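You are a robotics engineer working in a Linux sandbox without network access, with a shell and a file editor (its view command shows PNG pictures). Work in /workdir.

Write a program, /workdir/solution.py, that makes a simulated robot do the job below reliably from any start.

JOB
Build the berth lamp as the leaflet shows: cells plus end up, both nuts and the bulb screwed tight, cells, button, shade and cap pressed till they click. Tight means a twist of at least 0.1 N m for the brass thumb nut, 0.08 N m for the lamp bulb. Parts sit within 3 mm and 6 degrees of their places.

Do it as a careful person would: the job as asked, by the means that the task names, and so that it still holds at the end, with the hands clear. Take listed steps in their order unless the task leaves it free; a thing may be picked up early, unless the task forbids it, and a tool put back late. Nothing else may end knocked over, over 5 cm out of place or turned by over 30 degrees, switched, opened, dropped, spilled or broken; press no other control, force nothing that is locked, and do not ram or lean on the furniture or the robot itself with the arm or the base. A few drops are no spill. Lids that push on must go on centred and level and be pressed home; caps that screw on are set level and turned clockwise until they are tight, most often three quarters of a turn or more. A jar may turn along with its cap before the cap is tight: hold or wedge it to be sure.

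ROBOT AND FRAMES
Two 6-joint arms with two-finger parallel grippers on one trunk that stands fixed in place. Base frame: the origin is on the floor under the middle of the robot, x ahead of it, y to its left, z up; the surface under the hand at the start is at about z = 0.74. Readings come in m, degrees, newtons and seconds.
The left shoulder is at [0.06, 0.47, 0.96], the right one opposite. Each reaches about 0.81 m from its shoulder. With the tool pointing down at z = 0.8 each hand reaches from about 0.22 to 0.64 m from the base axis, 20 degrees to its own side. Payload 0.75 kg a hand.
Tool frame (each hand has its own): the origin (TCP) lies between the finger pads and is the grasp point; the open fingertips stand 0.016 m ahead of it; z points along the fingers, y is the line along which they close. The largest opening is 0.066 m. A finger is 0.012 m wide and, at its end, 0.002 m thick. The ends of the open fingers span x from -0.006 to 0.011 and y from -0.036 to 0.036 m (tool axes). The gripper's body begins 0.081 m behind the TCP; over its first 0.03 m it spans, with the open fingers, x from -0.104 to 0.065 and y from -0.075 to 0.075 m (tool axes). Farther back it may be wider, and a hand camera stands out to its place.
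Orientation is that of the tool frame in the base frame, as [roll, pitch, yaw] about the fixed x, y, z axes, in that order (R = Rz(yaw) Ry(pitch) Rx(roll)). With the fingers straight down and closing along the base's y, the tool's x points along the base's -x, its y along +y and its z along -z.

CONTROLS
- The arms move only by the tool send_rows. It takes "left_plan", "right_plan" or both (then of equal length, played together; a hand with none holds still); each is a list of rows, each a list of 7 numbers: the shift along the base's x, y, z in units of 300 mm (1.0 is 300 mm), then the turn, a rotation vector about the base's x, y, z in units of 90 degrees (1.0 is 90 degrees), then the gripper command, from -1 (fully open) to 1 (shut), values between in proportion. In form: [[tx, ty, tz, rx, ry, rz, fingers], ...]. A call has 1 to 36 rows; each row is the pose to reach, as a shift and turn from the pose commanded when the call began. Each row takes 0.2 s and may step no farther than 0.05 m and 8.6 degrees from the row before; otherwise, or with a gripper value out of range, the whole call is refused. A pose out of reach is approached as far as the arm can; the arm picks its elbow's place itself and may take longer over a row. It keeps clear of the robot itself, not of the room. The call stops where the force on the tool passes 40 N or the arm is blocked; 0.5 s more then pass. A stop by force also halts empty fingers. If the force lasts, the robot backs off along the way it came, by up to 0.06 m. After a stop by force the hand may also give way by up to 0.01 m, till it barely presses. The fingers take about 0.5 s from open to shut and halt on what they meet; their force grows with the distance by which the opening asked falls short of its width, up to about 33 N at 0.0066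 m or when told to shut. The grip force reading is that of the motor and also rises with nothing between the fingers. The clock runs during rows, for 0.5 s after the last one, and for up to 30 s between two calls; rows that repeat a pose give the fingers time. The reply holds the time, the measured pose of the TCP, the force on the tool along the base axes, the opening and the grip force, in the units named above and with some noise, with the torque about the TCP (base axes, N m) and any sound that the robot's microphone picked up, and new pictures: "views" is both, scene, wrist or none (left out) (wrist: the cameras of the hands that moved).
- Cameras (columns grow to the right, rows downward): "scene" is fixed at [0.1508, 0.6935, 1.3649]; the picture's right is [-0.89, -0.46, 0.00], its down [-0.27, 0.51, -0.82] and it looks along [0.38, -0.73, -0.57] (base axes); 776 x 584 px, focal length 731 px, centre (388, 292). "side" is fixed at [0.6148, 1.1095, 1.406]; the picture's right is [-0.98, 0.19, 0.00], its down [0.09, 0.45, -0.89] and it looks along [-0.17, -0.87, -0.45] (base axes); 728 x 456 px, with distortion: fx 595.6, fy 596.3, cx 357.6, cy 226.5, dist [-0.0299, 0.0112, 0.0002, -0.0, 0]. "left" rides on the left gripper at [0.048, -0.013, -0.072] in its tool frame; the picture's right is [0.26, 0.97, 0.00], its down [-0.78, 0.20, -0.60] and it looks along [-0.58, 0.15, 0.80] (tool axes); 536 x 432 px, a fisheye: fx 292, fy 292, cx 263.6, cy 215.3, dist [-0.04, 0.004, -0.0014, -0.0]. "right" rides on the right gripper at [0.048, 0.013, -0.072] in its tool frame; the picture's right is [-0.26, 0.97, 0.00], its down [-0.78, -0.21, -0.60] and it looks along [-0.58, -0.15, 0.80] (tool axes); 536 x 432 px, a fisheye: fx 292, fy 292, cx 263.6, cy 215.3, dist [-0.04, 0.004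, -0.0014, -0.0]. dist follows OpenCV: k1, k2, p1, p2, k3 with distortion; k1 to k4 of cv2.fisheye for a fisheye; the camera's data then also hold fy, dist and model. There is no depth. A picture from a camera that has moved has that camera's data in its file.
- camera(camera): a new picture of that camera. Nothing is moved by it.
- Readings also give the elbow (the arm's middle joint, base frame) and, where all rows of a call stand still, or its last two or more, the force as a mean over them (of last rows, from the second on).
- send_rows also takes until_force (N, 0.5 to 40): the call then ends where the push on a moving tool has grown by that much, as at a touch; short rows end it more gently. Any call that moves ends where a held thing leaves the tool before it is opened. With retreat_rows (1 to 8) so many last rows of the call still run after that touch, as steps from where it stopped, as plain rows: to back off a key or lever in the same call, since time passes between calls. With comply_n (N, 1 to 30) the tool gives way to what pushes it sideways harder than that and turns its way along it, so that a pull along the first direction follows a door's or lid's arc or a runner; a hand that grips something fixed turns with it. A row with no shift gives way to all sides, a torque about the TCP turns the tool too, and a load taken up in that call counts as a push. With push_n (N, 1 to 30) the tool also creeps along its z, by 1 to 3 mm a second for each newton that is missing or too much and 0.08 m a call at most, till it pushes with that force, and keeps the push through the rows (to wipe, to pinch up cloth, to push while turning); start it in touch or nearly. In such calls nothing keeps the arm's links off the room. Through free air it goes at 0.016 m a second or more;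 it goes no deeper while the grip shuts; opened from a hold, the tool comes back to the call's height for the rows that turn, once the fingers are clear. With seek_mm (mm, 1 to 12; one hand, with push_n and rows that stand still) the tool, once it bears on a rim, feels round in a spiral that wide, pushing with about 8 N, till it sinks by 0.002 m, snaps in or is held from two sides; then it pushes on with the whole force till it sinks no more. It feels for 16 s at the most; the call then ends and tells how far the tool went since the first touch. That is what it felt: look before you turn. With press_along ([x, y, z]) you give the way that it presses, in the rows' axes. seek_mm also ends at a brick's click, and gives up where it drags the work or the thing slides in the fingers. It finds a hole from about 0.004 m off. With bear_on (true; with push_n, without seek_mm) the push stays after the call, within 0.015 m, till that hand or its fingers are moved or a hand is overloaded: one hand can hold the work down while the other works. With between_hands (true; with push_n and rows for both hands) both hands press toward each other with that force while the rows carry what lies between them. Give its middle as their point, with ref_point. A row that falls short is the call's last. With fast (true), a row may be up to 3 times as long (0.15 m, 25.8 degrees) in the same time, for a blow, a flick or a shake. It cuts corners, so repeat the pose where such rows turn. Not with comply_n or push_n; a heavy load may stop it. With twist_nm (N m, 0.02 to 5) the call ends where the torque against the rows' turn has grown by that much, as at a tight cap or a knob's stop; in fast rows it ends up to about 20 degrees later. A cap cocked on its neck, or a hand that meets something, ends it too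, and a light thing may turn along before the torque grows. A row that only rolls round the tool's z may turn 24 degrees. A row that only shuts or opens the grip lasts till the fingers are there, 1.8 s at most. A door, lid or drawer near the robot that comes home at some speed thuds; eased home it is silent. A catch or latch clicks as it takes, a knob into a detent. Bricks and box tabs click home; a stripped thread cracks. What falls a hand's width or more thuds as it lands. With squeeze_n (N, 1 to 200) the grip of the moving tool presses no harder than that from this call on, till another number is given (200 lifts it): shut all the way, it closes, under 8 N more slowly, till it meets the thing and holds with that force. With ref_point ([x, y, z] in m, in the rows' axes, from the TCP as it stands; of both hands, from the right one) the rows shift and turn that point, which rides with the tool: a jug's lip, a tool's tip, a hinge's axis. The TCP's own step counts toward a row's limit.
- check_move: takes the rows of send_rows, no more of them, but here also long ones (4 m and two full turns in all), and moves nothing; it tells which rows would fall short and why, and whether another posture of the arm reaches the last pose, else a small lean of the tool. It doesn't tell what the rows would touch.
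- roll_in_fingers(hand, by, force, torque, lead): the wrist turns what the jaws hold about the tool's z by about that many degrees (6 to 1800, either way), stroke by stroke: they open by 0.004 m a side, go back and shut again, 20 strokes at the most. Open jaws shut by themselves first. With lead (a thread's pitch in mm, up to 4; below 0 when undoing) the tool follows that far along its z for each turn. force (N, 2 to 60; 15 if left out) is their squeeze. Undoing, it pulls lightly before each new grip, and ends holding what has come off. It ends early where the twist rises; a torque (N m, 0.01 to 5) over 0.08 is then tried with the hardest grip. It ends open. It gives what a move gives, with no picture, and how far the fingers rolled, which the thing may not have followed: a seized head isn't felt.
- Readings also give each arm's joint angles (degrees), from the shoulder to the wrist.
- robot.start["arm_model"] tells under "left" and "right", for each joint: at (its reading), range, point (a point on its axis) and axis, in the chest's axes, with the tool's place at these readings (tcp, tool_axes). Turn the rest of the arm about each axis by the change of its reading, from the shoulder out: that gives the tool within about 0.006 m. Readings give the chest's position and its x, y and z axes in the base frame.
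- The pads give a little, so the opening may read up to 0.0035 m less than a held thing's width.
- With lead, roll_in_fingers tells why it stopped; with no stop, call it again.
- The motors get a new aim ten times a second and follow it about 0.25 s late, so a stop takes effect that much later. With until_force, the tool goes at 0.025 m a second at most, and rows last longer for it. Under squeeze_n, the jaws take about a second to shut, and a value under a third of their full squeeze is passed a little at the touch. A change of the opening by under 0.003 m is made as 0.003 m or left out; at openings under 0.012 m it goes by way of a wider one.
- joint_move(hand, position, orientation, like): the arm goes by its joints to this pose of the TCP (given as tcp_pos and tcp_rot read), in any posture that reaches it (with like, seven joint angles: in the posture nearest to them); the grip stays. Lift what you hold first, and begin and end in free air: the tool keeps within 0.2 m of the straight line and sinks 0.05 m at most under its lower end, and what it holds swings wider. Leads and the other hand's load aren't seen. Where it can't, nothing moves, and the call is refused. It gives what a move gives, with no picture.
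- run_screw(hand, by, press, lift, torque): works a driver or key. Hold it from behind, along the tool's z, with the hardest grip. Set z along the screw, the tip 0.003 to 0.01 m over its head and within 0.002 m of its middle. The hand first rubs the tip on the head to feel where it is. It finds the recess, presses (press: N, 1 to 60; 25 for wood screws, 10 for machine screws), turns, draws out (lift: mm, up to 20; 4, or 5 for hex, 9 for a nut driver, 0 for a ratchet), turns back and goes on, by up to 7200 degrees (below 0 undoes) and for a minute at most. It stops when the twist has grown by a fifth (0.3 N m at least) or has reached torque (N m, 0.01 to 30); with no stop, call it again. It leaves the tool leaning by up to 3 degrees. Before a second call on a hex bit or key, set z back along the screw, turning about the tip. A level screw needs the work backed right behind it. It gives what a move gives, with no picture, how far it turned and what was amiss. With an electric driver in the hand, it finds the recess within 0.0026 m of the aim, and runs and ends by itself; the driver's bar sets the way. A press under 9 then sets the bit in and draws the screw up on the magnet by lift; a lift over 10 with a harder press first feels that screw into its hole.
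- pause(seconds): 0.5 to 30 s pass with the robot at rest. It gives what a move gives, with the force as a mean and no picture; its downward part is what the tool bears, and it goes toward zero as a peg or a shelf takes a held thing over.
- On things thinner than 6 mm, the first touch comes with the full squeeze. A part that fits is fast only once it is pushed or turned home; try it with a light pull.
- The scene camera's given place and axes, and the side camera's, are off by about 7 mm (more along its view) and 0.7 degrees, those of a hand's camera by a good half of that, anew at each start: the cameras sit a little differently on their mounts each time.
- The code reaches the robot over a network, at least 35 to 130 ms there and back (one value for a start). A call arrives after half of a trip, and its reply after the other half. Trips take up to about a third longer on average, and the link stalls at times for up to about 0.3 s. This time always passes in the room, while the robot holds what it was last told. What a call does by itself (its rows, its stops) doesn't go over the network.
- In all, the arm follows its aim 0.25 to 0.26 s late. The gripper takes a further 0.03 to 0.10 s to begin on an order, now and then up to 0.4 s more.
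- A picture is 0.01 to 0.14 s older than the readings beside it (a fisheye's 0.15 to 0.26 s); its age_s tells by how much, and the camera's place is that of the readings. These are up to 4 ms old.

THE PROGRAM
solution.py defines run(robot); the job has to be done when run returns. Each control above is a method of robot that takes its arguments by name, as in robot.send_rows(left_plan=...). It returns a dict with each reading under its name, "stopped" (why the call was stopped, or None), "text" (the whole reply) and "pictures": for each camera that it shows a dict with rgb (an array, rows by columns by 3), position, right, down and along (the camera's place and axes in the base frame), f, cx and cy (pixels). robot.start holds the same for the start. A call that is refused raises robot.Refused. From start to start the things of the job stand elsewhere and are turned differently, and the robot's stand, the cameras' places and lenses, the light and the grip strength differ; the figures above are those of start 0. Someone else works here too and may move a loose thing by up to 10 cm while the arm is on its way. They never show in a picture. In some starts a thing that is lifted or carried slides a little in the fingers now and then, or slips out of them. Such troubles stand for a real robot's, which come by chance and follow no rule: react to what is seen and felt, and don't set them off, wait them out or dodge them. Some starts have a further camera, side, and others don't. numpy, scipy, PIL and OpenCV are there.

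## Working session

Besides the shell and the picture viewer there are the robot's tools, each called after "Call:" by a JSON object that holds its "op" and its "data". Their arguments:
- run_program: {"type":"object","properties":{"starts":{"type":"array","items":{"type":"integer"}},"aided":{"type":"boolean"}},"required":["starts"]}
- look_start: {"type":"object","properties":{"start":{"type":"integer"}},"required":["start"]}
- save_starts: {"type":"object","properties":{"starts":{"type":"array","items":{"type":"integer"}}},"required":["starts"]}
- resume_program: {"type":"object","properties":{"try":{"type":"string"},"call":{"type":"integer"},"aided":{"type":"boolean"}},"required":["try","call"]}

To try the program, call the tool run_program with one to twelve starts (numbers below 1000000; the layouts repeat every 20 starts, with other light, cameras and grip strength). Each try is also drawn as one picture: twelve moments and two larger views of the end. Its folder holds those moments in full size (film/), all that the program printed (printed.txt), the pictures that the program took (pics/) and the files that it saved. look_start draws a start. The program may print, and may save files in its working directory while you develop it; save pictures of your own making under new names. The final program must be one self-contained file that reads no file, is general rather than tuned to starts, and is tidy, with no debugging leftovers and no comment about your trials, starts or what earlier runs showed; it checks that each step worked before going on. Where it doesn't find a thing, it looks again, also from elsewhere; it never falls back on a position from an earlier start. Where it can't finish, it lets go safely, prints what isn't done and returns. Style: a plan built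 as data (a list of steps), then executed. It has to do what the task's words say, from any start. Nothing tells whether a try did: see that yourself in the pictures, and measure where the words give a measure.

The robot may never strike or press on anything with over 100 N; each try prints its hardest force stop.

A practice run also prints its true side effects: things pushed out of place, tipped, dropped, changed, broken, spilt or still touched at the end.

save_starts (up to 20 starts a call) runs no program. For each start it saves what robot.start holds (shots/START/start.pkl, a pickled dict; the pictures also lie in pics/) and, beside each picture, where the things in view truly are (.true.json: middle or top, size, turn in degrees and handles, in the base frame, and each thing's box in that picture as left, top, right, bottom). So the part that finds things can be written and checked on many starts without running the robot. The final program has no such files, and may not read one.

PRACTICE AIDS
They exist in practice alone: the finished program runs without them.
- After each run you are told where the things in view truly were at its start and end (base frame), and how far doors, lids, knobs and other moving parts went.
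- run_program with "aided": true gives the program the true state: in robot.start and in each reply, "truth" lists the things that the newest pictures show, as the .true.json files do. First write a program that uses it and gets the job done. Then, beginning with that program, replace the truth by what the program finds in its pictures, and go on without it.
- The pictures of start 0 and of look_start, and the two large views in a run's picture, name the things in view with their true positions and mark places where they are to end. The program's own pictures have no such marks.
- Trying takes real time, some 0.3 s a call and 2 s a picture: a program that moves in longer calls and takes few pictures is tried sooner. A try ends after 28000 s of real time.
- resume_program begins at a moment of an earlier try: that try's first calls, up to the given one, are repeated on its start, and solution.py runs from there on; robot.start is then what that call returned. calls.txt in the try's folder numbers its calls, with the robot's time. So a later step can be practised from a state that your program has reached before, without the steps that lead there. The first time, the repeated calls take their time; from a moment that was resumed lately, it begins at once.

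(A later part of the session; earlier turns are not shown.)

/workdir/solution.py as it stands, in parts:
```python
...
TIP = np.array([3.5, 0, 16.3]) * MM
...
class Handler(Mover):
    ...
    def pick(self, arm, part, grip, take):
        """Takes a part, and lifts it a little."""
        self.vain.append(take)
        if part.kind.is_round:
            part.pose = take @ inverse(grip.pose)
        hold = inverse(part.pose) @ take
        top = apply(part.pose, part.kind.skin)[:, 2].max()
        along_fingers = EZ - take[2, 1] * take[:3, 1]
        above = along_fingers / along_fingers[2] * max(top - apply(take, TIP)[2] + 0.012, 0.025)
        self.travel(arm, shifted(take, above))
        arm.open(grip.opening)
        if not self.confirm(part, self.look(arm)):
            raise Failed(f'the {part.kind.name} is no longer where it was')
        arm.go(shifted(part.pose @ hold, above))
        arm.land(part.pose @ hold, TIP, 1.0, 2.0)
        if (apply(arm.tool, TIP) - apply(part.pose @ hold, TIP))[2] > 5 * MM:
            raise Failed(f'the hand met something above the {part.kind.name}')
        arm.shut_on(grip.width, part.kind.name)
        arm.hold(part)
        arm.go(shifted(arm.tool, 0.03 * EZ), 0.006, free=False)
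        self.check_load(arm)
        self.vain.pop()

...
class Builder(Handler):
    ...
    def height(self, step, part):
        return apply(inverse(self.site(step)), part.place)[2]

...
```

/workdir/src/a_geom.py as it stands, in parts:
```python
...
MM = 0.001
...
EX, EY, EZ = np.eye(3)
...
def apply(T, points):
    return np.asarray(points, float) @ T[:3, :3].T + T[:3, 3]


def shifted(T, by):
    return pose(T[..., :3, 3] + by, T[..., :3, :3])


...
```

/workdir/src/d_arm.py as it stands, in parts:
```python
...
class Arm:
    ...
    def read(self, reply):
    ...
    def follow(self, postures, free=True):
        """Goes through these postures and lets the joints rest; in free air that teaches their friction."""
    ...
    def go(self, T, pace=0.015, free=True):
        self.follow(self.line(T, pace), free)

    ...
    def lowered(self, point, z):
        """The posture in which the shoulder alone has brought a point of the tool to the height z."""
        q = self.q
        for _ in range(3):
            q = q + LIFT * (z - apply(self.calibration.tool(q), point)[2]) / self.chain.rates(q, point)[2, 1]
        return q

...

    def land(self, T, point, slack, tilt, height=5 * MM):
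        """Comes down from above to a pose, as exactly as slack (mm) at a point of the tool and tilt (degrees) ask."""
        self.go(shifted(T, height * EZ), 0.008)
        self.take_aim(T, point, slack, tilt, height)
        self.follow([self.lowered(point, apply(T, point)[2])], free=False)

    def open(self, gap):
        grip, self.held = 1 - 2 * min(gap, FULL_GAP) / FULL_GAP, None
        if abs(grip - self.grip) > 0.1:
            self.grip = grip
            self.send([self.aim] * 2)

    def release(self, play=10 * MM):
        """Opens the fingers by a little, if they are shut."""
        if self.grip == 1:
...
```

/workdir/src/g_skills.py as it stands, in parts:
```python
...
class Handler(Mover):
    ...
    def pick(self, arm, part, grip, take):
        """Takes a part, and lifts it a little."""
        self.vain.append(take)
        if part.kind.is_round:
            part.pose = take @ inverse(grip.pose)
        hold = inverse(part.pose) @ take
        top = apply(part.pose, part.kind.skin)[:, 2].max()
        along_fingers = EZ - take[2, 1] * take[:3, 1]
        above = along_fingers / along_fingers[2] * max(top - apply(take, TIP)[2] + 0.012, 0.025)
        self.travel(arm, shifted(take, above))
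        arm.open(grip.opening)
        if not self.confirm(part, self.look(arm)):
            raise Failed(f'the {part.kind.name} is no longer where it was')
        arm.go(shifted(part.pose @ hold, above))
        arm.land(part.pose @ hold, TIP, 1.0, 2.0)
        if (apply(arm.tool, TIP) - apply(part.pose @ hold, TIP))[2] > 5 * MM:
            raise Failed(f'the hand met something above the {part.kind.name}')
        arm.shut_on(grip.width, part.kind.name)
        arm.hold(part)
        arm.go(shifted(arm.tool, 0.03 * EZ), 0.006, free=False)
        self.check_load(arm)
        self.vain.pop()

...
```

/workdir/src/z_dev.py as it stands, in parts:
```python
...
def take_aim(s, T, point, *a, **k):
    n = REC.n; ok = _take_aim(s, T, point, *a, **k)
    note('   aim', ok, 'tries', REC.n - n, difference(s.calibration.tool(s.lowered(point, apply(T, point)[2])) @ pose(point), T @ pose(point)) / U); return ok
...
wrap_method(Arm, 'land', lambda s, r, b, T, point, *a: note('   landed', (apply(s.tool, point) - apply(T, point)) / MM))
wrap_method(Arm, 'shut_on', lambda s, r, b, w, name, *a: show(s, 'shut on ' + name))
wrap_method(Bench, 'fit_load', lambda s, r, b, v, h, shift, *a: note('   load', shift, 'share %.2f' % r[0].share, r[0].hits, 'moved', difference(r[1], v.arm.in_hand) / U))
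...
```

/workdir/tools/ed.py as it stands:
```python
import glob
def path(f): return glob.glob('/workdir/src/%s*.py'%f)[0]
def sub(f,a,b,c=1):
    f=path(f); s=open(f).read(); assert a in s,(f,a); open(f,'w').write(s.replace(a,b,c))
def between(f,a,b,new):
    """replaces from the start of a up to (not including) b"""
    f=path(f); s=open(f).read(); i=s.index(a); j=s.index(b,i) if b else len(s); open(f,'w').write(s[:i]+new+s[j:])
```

```bash
cd /workdir && grep -l "foot is no longer\|foot did not come" runs/0*/printed.txt; grep -l "is no longer where" runs/0[23]*/printed.txt | tr '\n' ' '; echo; python - <<'E'
# where do parts jump between two inspections/plans (moved by the other worker)?
import re,glob,numpy as np
for f in sorted(glob.glob('runs/02[4-9]*/detail.txt')+glob.glob('runs/03*/detail.txt')):
    L=open(f).read().split('\n')
    for i,l in enumerate(L):
        if 'inspect' in l and 'False' in l or 'no longer' in l:
            nxt=next((x for x in L[i+1:] if 'inspect' in x),'')
            print(f[5:-11],l[:110],'=>',nxt[:90])
E
```

```text
runs/025_start15/printed.txt
runs/027_start55/printed.txt
runs/024_start11/printed.txt runs/024_start12/printed.txt runs/025_start15/printed.txt runs/025_start17/printed.txt runs/027_start48/printed.txt runs/028_start61/printed.txt runs/028_start62/printed.txt runs/030_start60/printed.txt runs/030_start64/printed.txt runs/030_start88/printed.txt runs/033_start102/printed.txt runs/033_start107/printed.txt 
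024_start10 [48 114s] inspect cell False [459.4   52.54 758.36] tilt 90 moved [0. 0. 0.] => [50 117s] inspect cell True [463.93  15.58 758.72] tilt 90 moved [ 0.07  0.11 -0.02]
024_start10 [104 224s] inspect cell False [481.06  89.68 780.09] tilt 0 moved [0. 0. 0.] => [108 232s] inspect cell True [361.41 221.34 765.09] tilt 0 moved [-0.07  0.    0.01]
024_start10 [141 280s] inspect cell False [483.97  83.58 777.22] tilt 0 moved [0. 0. 0.] => [145 287s] inspect cell True [527.87 182.2  758.57] tilt 90 moved [-0.12 -0.62 -0.1 ]
024_start11 [505 822s] inspect thumb nut False [688.69 294.2  762.73] tilt 159 moved [0. 0. 0.] => [509 830s] inspect thumb nut True [705.81 299.09 748.7 ] tilt 90 moved [1.68 0.52 0.02]
024_start11 [513 848s] FAILED the thumb nut is no longer where it was => [519 867s] inspect thumb nut True [704.68 298.77 748.76] tilt 90 moved [-1.12 -0.32  0.05]
024_start11 [522 874s] FAILED the thumb nut is no longer where it was => [527 883s] inspect thumb nut True [704.78 299.58 752.04] tilt 179 moved [0.09 0.8  3.29]
024_start11 [557 950s] FAILED the thumb nut is no longer where it was => [562 958s] inspect thumb nut True [350.73 229.62 748.81] tilt 90 moved [-3.1   0.79 -0.  ]
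024_start12 [29 72s] inspect cell False [487.89 116.25 758.72] tilt 90 moved [0. 0. 0.] => [31 77s] inspect cell True [461.59 102.53 758.62] tilt 90 moved [-0.29 -0.04  0.37]
024_start12 [83 166s] FAILED the cell is no longer where it was => [88 174s] inspect cell True [479.93 193.23 777.19] tilt 0 moved [ 1.97  0.59 -2.89]
024_start12 [954 1633s] inspect button False [ 518.49 -115.76  761.76] tilt 90 moved [0. 0. 0.] => [961 1652s] inspect button False [302.49 297.52 749.72] tilt 90 moved [0. 0. 0.]
024_start12 [961 1652s] inspect button False [302.49 297.52 749.72] tilt 90 moved [0. 0. 0.] => [982 1709s] inspect button False [ 514.65 -115.84  761.83] tilt 90 moved [0. 0. 0.]
024_start12 [982 1709s] inspect button False [ 514.65 -115.84  761.83] tilt 90 moved [0. 0. 0.] => [1010 1794s] inspect button False [ 518.28 -115.37  761.82] tilt 90 moved [0. 0. 0.]
024_start12 [1010 1794s] inspect button False [ 518.28 -115.37  761.82] tilt 90 moved [0. 0. 0.] => [1017 1813s] inspect button False [301.66 307.24 749.72] tilt 90 moved [0. 0. 0.]
024_start12 [1017 1813s] inspect button False [301.66 307.24 749.72] tilt 90 moved [0. 0. 0.] => [1038 1870s] inspect button False [ 514.92 -115.81  761.8 ] tilt 90 moved [0. 0. 0.]
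024_start12 [1038 1870s] inspect button False [ 514.92 -115.81  761.8 ] tilt 90 moved [0. 0. 0.] => [1066 1955s] inspect button False [ 518.19 -116.88  761.8 ] tilt 90 moved [0. 0. 0.]
024_start12 [1066 1955s] inspect button False [ 518.19 -116.88  761.8 ] tilt 90 moved [0. 0. 0.] => [1114 2104s] inspect button False [ 519.34 -116.44  761.81] tilt 90 moved [0. 0. 0.]
024_start12 [1114 2104s] inspect button False [ 519.34 -116.44  761.81] tilt 90 moved [0. 0. 0.] => [1162 2251s] inspect button False [ 518.29 -116.89  761.81] tilt 90 moved [0. 0. 0.]
024_start12 [1162 2251s] inspect button False [ 518.29 -116.89  761.81] tilt 90 moved [0. 0. 0.] => [1186 2323s] inspect button False [ 513.26 -115.41  761.8 ] tilt 90 moved [0. 0. 0.]
024_start12 [1186 2323s] inspect button False [ 513.26 -115.41  761.8 ] tilt 90 moved [0. 0. 0.] => [1214 2409s] inspect button False [ 518.25 -116.84  761.77] tilt 90 moved [0. 0. 0.]
024_start12 [1214 2409s] inspect button False [ 518.25 -116.84  761.77] tilt 90 moved [0. 0. 0.] => [1221 2429s] inspect button False [302.78 306.84 749.71] tilt 90 moved [0. 0. 0.]
024_start12 [1221 2429s] inspect button False [302.78 306.84 749.71] tilt 90 moved [0. 0. 0.] => 
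025_start15 [140 406s] FAILED the lamp foot is no longer where it was => [145 424s] inspect lamp foot True [599.71 -26.14 788.41] tilt 0 moved [ 1.1  -0.46  0.01]
025_start17 [544 890s] FAILED the thumb nut is no longer where it was => [551 906s] inspect thumb nut False [666.37 254.26 760.81] tilt 90 moved [0. 0. 0.]
025_start17 [551 906s] inspect thumb nut False [666.37 254.26 760.81] tilt 90 moved [0. 0. 0.] => [555 914s] inspect thumb nut True [635.94 206.64 760.73] tilt 90 moved [-0.73  0.57  0.01]
027_start48 [37 113s] FAILED the cell is no longer where it was => [43 134s] inspect lamp foot True [550.49 -12.62 788.34] tilt 1 moved [ 0.23 -0.27 -0.01]
027_start48 [49 156s] inspect cell False [385.34  15.56 746.59] tilt 90 moved [0. 0. 0.] => [51 162s] inspect cell True [393.38  80.33 746.69] tilt 90 moved [ 0.18 -0.09 -0.03]
027_start59 [368 701s] inspect thumb nut False [350.64 101.19 764.04] tilt 0 moved [0. 0. 0.] => [372 710s] inspect thumb nut True [386.66 112.43 748.8 ] tilt 90 moved [-0.03 -0.09  0.02]
028_start61 [185 330s] inspect cell False [528.53 292.32 758.58] tilt 90 moved [0. 0. 0.] => [189 340s] inspect cell True [500.59 244.05 758.81] tilt 90 moved [-0.67  0.36  0.05]
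028_start61 [335 589s] FAILED the thumb nut is no longer where it was => [340 598s] inspect thumb nut True [363.78 185.98 752.01] tilt 0 moved [0.42 3.24 3.3 ]
028_start62 [877 1469s] FAILED the button is no longer where it was => [884 1486s] inspect button False [ 366.63 -213.35  747.96] tilt 180 moved [0. 0. 0.]
028_start62 [884 1486s] inspect button False [ 366.63 -213.35  747.96] tilt 180 moved [0. 0. 0.] => [888 1496s] inspect button True [ 361.22 -163.19  747.87] tilt 180 moved [-0.05 -0.23 -0.0
030_start60 [32 103s] FAILED the cell is no longer where it was => [37 119s] inspect lamp foot True [553.1   -5.86 788.38] tilt 0 moved [-11.16   3.98   0.  
030_start60 [44 150s] FAILED the cell is no longer where it was => [49 166s] inspect lamp foot True [553.85  -6.09 788.38] tilt 0 moved [-6.39 -4.57 -0.  ]
030_start60 [108 298s] FAILED the cell is no longer where it was => [113 307s] inspect cell True [367.   153.57 765.15] tilt 0 moved [ 5.59  9.12 -0.03]
030_start60 [116 313s] FAILED the cell is no longer where it was => [121 322s] inspect cell True [360.69 148.88 765.1 ] tilt 2 moved [-6.3  -4.69 -0.04]
030_start60 [389 808s] FAILED the cell is no longer where it was => [394 819s] inspect cell True [367.95 217.72 765.14] tilt 2 moved [-0.4  -2.11 -0.04]
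030_start60 [1504 2820s] FAILED the thumb nut is no longer where it was => [1509 2831s] inspect thumb nut True [569.04 262.1  760.54] tilt 90 moved [16.8  -3.87 -0.2
030_start60 [1829 3420s] FAILED the thumb nut is no longer where it was => [1834 3430s] inspect thumb nut True [363.36 217.08 751.97] tilt 0 moved [-1.1   0.35 -0.09
030_start64 [232 459s] FAILED the cell is no longer where it was => [239 474s] inspect cell False [456.1  273.1  758.71] tilt 90 moved [0. 0. 0.]
030_start64 [239 474s] inspect cell False [456.1  273.1  758.71] tilt 90 moved [0. 0. 0.] => [243 484s] inspect cell True [500.55 319.39 758.68] tilt 90 moved [-0.75  0.56  0.02]
030_start88 [37 116s] FAILED the cell is no longer where it was => [43 137s] inspect lamp foot True [549.02 -19.71 788.36] tilt 0 moved [-0.16  0.32 -0.  ]
030_start88 [49 155s] inspect cell False [384.19   8.46 746.77] tilt 90 moved [0. 0. 0.] => [51 163s] inspect cell True [365.24  64.71 746.74] tilt 90 moved [ 0.05 -1.31 -0.  ]
```

```bash
cd /workdir && export OPENBLAS_NUM_THREADS=1 && python - <<'E'
exec(open('/workdir/tools/ed.py').read())
between('d','    def land(self','    def open(self','''    def land(self, T, point, slack, tilt, height=5 * MM):
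        """Comes down from above to a pose, as exactly as slack (mm) at a point of the tool and tilt (degrees) ask.

        Where the shoulder sticks well short of it, that is aimed lower once more.
        """
        z = apply(T, point)[2]
        self.go(shifted(T, height * EZ), 0.008)
        self.take_aim(T, point, slack, tilt, height)
        self.follow([self.lowered(point, z)], free=False)
        short = apply(self.tool, point)[2] - z
        if short > 3 * MM:
            self.follow([self.lowered(point, z - min(short - MM, 4 * MM))], free=False)

''')
sub('g',"the hand met something above the {part.kind.name}","the hand did not get down to the {part.kind.name}")
E
python - <<'E'
import re,glob,numpy as np,collections
D=collections.defaultdict(list)
for f in sorted(glob.glob('/workdir/runs/02[7-9]*/detail.txt')+glob.glob('/workdir/runs/03*/detail.txt')):
    if 'start60' in f: continue
    L=open(f).read().split('\n')
    for i,l in enumerate(L):
        if 'landed' in l:
            z=float(re.findall(r'-?\d+\.\d*',l.split('landed')[1])[2]); prev=' '.join(L[max(i-9,0):i])
            k='pick' if 'confirm' in ' '.join(L[i-3:i]) else 'press' if 'push' in L[i+1] else 'foot' if 'lamp foot' in L[i+1] else 'regrip' if 'shut on' in L[i+1] else 'set down'
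            D[k].append(z)
for k,v in D.items(): print(k,len(v),np.percentile(v,[1,10,50,90,97,100]).round(1),'>3: %.2f'%np.mean(np.array(v)>3))
E
```

```text
pick 457 [-2.1 -0.9  0.3  2.1  3.7  6.6] >3: 0.06
set down 189 [ 0.6  1.8  2.4  3.3  4.1 16.9] >3: 0.20
foot 31 [-1.  -0.5  0.7  2.1  2.5  3.2] >3: 0.03
press 84 [-0.4  0.5  1.9  3.7 16.5 17. ] >3: 0.18
regrip 363 [-2.5 -0.7  1.5  3.4  4.5  6. ] >3: 0.15
```

```bash
cd /workdir && export OPENBLAS_NUM_THREADS=1 && cp out/src_bak_035/d_arm.py src/d_arm.py && python - <<'E'
exec(open('/workdir/tools/ed.py').read())
sub('g','''        if (apply(arm.tool, TIP) - apply(part.pose @ hold, TIP))[2] > 5 * MM:
''','''        if not arm.sinks_to(TIP, apply(part.pose @ hold, TIP)[2]):
''')
sub('d','''    def open(self, gap):''','''    def sinks_to(self, point, z):
        """Aims lower if a point of the tool has stuck well above a height. Tells whether it then is near that."""
        short = lambda: apply(self.tool, point)[2] - z
        if short() > 3 * MM:
            self.follow([self.lowered(point, z - min(short() - MM, 4 * MM))], free=False)
        return short() < 5 * MM

    def open(self, gap):''')
E
diff -r out/src_bak_035 src; sed -i "s/^wrap_method(Arm, 'shut_on'/wrap_method(Arm, 'sinks_to', lambda s, r, b, point, z: b > 3 * MM + z and note('   relowered %.1f -> %.1f' % ((b - z) \/ MM, (apply(s.tool, point)[2] - z) \/ MM)), lambda s, point, z: apply(s.tool, point)[2])\n&/" src/z_dev.py; grep -n "sinks_to" src/z_dev.py; tools/build.sh && python tools/fake.py 3 | tail -3; tools/build.sh dev; tail -3 solution.py | cut -c1-100
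```

```text
diff -r out/src_bak_035/d_arm.py src/d_arm.py
355a356,362
>     def sinks_to(self, point, z):
>         """Aims lower if a point of the tool has stuck well above a height. Tells whether it then is near that."""
>         short = lambda: apply(self.tool, point)[2] - z
>         if short() > 3 * MM:
>             self.follow([self.lowered(point, z - min(short() - MM, 4 * MM))], free=False)
>         return short() < 5 * MM
> 
diff -r out/src_bak_035/g_skills.py src/g_skills.py
112,113c112,113
<         if (apply(arm.tool, TIP) - apply(part.pose @ hold, TIP))[2] > 5 * MM:
<             raise Failed(f'the hand met something above the {part.kind.name}')
---
>         if not arm.sinks_to(TIP, apply(part.pose @ hold, TIP)[2]):
>             raise Failed(f'the hand did not get down to the {part.kind.name}')
144:wrap_method(Arm, 'sinks_to', lambda s, r, b, point, z: b > 3 * MM + z and note('   relowered %.1f -> %.1f' % ((b - z) / MM, (apply(s.tool, point)[2] - z) / MM)), lambda s, point, z: apply(s.tool, point)[2])
While fitting the contact plate: the fingers missed the contact plate.
The lamp is built.
fake time 1060, pictures 128, real 92

def true_foot():
    return [(*(np.array(t['centre'][:2]) * 1000).round().astype(int).tolist(), int(t['yaw']) + 90, t
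```

```bash
cd /workdir && export OPENBLAS_NUM_THREADS=1 && sed -n 1,200p tools/fake.py | cut -c1-220
```

```text
"""Offline stand-in for the robot: for catching crashes and planner failures only."""
exec(open('/workdir/tools/lib.py').read())
import runpy, time
RGB={GREY:(135,139,135),MAT:(86,110,84),WOOD:(170,130,75),BLUE:(60,100,175),GREEN:(45,125,70),WHITE:(215,210,195),CREAM:(215,205,170),BRASS:(135,112,48),DARK:(44,45,42),STEEL:(118,114,102),HOLE:(30,28,22),ANY:(12,12,11)}
RGB[LABEL]=RGB[WHITE]; LUT=np.array([RGB[k] for k in range(13)],float)
NAMES = {'green cell': CELL, 'brass thumb nut': NUT, 'lamp bulb': BULB, 'dimmer button': BUTTON, 'shade cap': CAP, 'lamp shade': SHADE, 'contact plate': PLATE, 'lamp foot': FOOT}
class Refused(Exception): pass
class Fake:
    Refused=Refused
    def __init__(s,n,trouble=0):
        s.rng=np.random.default_rng(n); s.start=dict(start(n%20)); s.t=0; s.n=0; s.trouble=trouble
        T=truth(n%20 if n%20!=15 else 0); s.start['truth']=T
        c=[t for t in T if t['name']=='lamp foot'][0]['centre']; o=np.array([c[0]+.02+(.05 if n%20==15 else 0),c[1],.752])
        s.board=Body(BOARD.solids,pose(o)); s.table=Body([block(2000,2000,-10,0,MAT)],pose([.7,0,TABLE_Z])); s.parts=[]
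        for t in T:
            k=NAMES.get(t['name'])
            if not k: continue
            x,y,z=t['centre']; x+=(.05 if n%20==15 else 0)
            if k is FOOT: P=pose(o-.005*EX)
            elif k is PLATE: P=pose([x,y,.752],about(2,12*DEG))
            else:
                R=about(2,s.rng.uniform(0,6.28))@about(1,round(t['tilt']/90)*np.pi/2)
                P=k.resting(R,x,y,.755 if k is CELL and t['tilt']<10 else s.floor([x,y]))
            s.parts.append(Part(k,P))
        s.arms={}
        for p in s.parts:
            p.fixed=None
            if p.kind is BUTTON: p.solids=[rod(9.6,0,16,DARK,bores=[rod(3.5,0,11,ANY)])]
        for side in('left','right'):
            A=Arm(s,side); A.cmd=A.chain.forward(A.friction.aim(A.q)); A.true=copy.deepcopy(A.calibration); A.part=None; A.want=-1
            A.true.state=s.rng.multivariate_normal(np.zeros(30),A.true.covariance*.6); A.true.state[24:]=0; s.arms[side]=A
        s.foot=[p for p in s.parts if p.kind is FOOT][0]; s.sounds=[]
    def floor(s,p): return BOARD_Z if (np.abs(np.array(p[:2])-s.board.pose[:2,3])<BOARD_SIZE/2).all() else TABLE_Z
    def reply(s,**k):
        r={'time_s':s.t,'stopped':None,'text':' '.join(s.sounds),'pictures':{},'truth':s.start['truth'],**k}
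        if s.sounds: r['heard']=' '.join(s.sounds)
        s.sounds=[]
        for side,A in s.arms.items():
            T=A.chain.forward(A.q)
            r.update({side+'_tcp_pos':T[:3,3].round(4).tolist(),side+'_tcp_rot':Rotation.from_matrix(T[:3,:3]).as_euler('xyz',degrees=True).round(1).tolist(),side+'_joint angles':np.insert(A.q/DEG,2,0).round(1).tolist(),
        return r
    def step(s,A,grip):
        aim=A.chain.backward(A.cmd); lead=np.array([.2,1.3,.6,.15,.3,.25])*DEG
        rest=aim+Friction.SAG*gravity_load(aim); q=np.clip(A.q,rest-lead,rest+lead)
        A.q=q+(q!=A.q)*s.rng.normal(size=6)*Friction.SCATTER*.6
        if 'contact' in HOOKS: HOOKS['contact'](s,A)
        T=A.true.tool(A.q); want=(1-grip)/2*FULL_GAP
        if A.part is not None and want>A.gap+.002:
            p=A.part; A.part=None
            if 'release' in HOOKS: HOOKS['release'](s,A,p)
        if A.part is None and want<A.gap:
            for p in s.parts:
                pts=apply(inverse(T)@p.pose,skin(p.solids,3*MM)); pts=pts[(abs(pts[:,0]-.003)<.008)&(pts[:,2]>-.01)&(pts[:,2]<.0163)&(abs(pts[:,1])<A.gap/2+.001)]
                if len(pts)>2 and np.ptp(pts[:,1])>want:
                    A.part=p; A.gap=np.ptp(pts[:,1]); A.hold=inverse(T)@p.pose
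                    if p.fixed is None: A.hold[1,3]-=(pts[:,1].max()+pts[:,1].min())/2
                    break
        if A.part is None: A.gap=want
        elif A.part.fixed is None: A.part.pose=T@A.hold
        s.t+=.2
    def send_rows(s,left_plan=None,right_plan=None,views=None,**k):
        for side,plan in(('left',left_plan),('right',right_plan)):
            if plan is None: continue
            A=s.arms[side]; T0=A.cmd; assert 1<=len(plan)<=36
            for row in plan:
                T=nudged(T0,np.array(row[:6])*np.repeat([.3,90*DEG],3)); d=difference(T,A.cmd); assert norm(d[:3])<.0501 and norm(d[3:])<(24 if norm(d[:3])<1e-4 else 8.61)*DEG and abs(row[6])<=1,(d/U,row)
                A.cmd=T; s.step(A,row[6]); A.want=row[6]
                if A.part is not None and norm(d[:3])<.001 and norm((A.part.place-s.foot.place)[:2])<.05 and A.part.place[2]<.82: A.part.turned=getattr(A.part,'turned',0)+norm(d[3:])
        s.t+=.5; return s.reply()
    def joint_move(s,hand,position,orientation,like=None):
        A=s.arms[hand]; A.cmd=pose(position,Rotation.from_euler('xyz',orientation,degrees=True).as_matrix()); s.step(A,A.want); return s.reply()
    def pause(s,seconds): s.t+=seconds; return s.reply()
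    def roll_in_fingers(s,**k): return HOOKS['roll'](s,**k)
    def camera(s,camera):
        if camera=='scene': return {'pictures':{camera:s.start['pictures'][camera]}}
        A=s.arms[camera]; pic=dict(s.start['pictures'][camera]); v=View(pic); T=A.true.tool(A.q); v.pose=T@A.true.mount()
        px=np.mgrid[:432,:536][::-1].reshape(2,-1).T
        _,c,up,_,_=cast([s.table,s.board,*s.parts,Body(fingers(A.gap),T)],v.eye,v.rays(px))
        im=(LUT[c]*(1-np.where(c==DARK,.4,.2)*(1-np.clip(up,0,1)))[:,None]).reshape(432,536,3)
        pic['rgb']=np.clip(cv2.GaussianBlur(im,(0,0),.7)+s.rng.normal(size=im.shape)*1.5,0,255).astype(np.uint8)
        s.n+=1; cv2.imwrite('last.png',pic['rgb'][:,:,::-1]); return {'pictures':{camera:pic}}
HOOKS={}
if os.path.exists('/workdir/tools/fake_hooks.py'): exec(open('/workdir/tools/fake_hooks.py').read())
if __name__=='__main__':
    n=int(sys.argv[1]); d='/workdir/out/fake%d'%n; os.makedirs(d,exist_ok=True); os.chdir(d); t=time.time()
    f=Fake(n,*map(float,sys.argv[2:])); runpy.run_path('/workdir/solution.py')['run'](f); print('fake time %.0f, pictures %d, real %.0f'%(f.t,f.n,time.time()-t))
```

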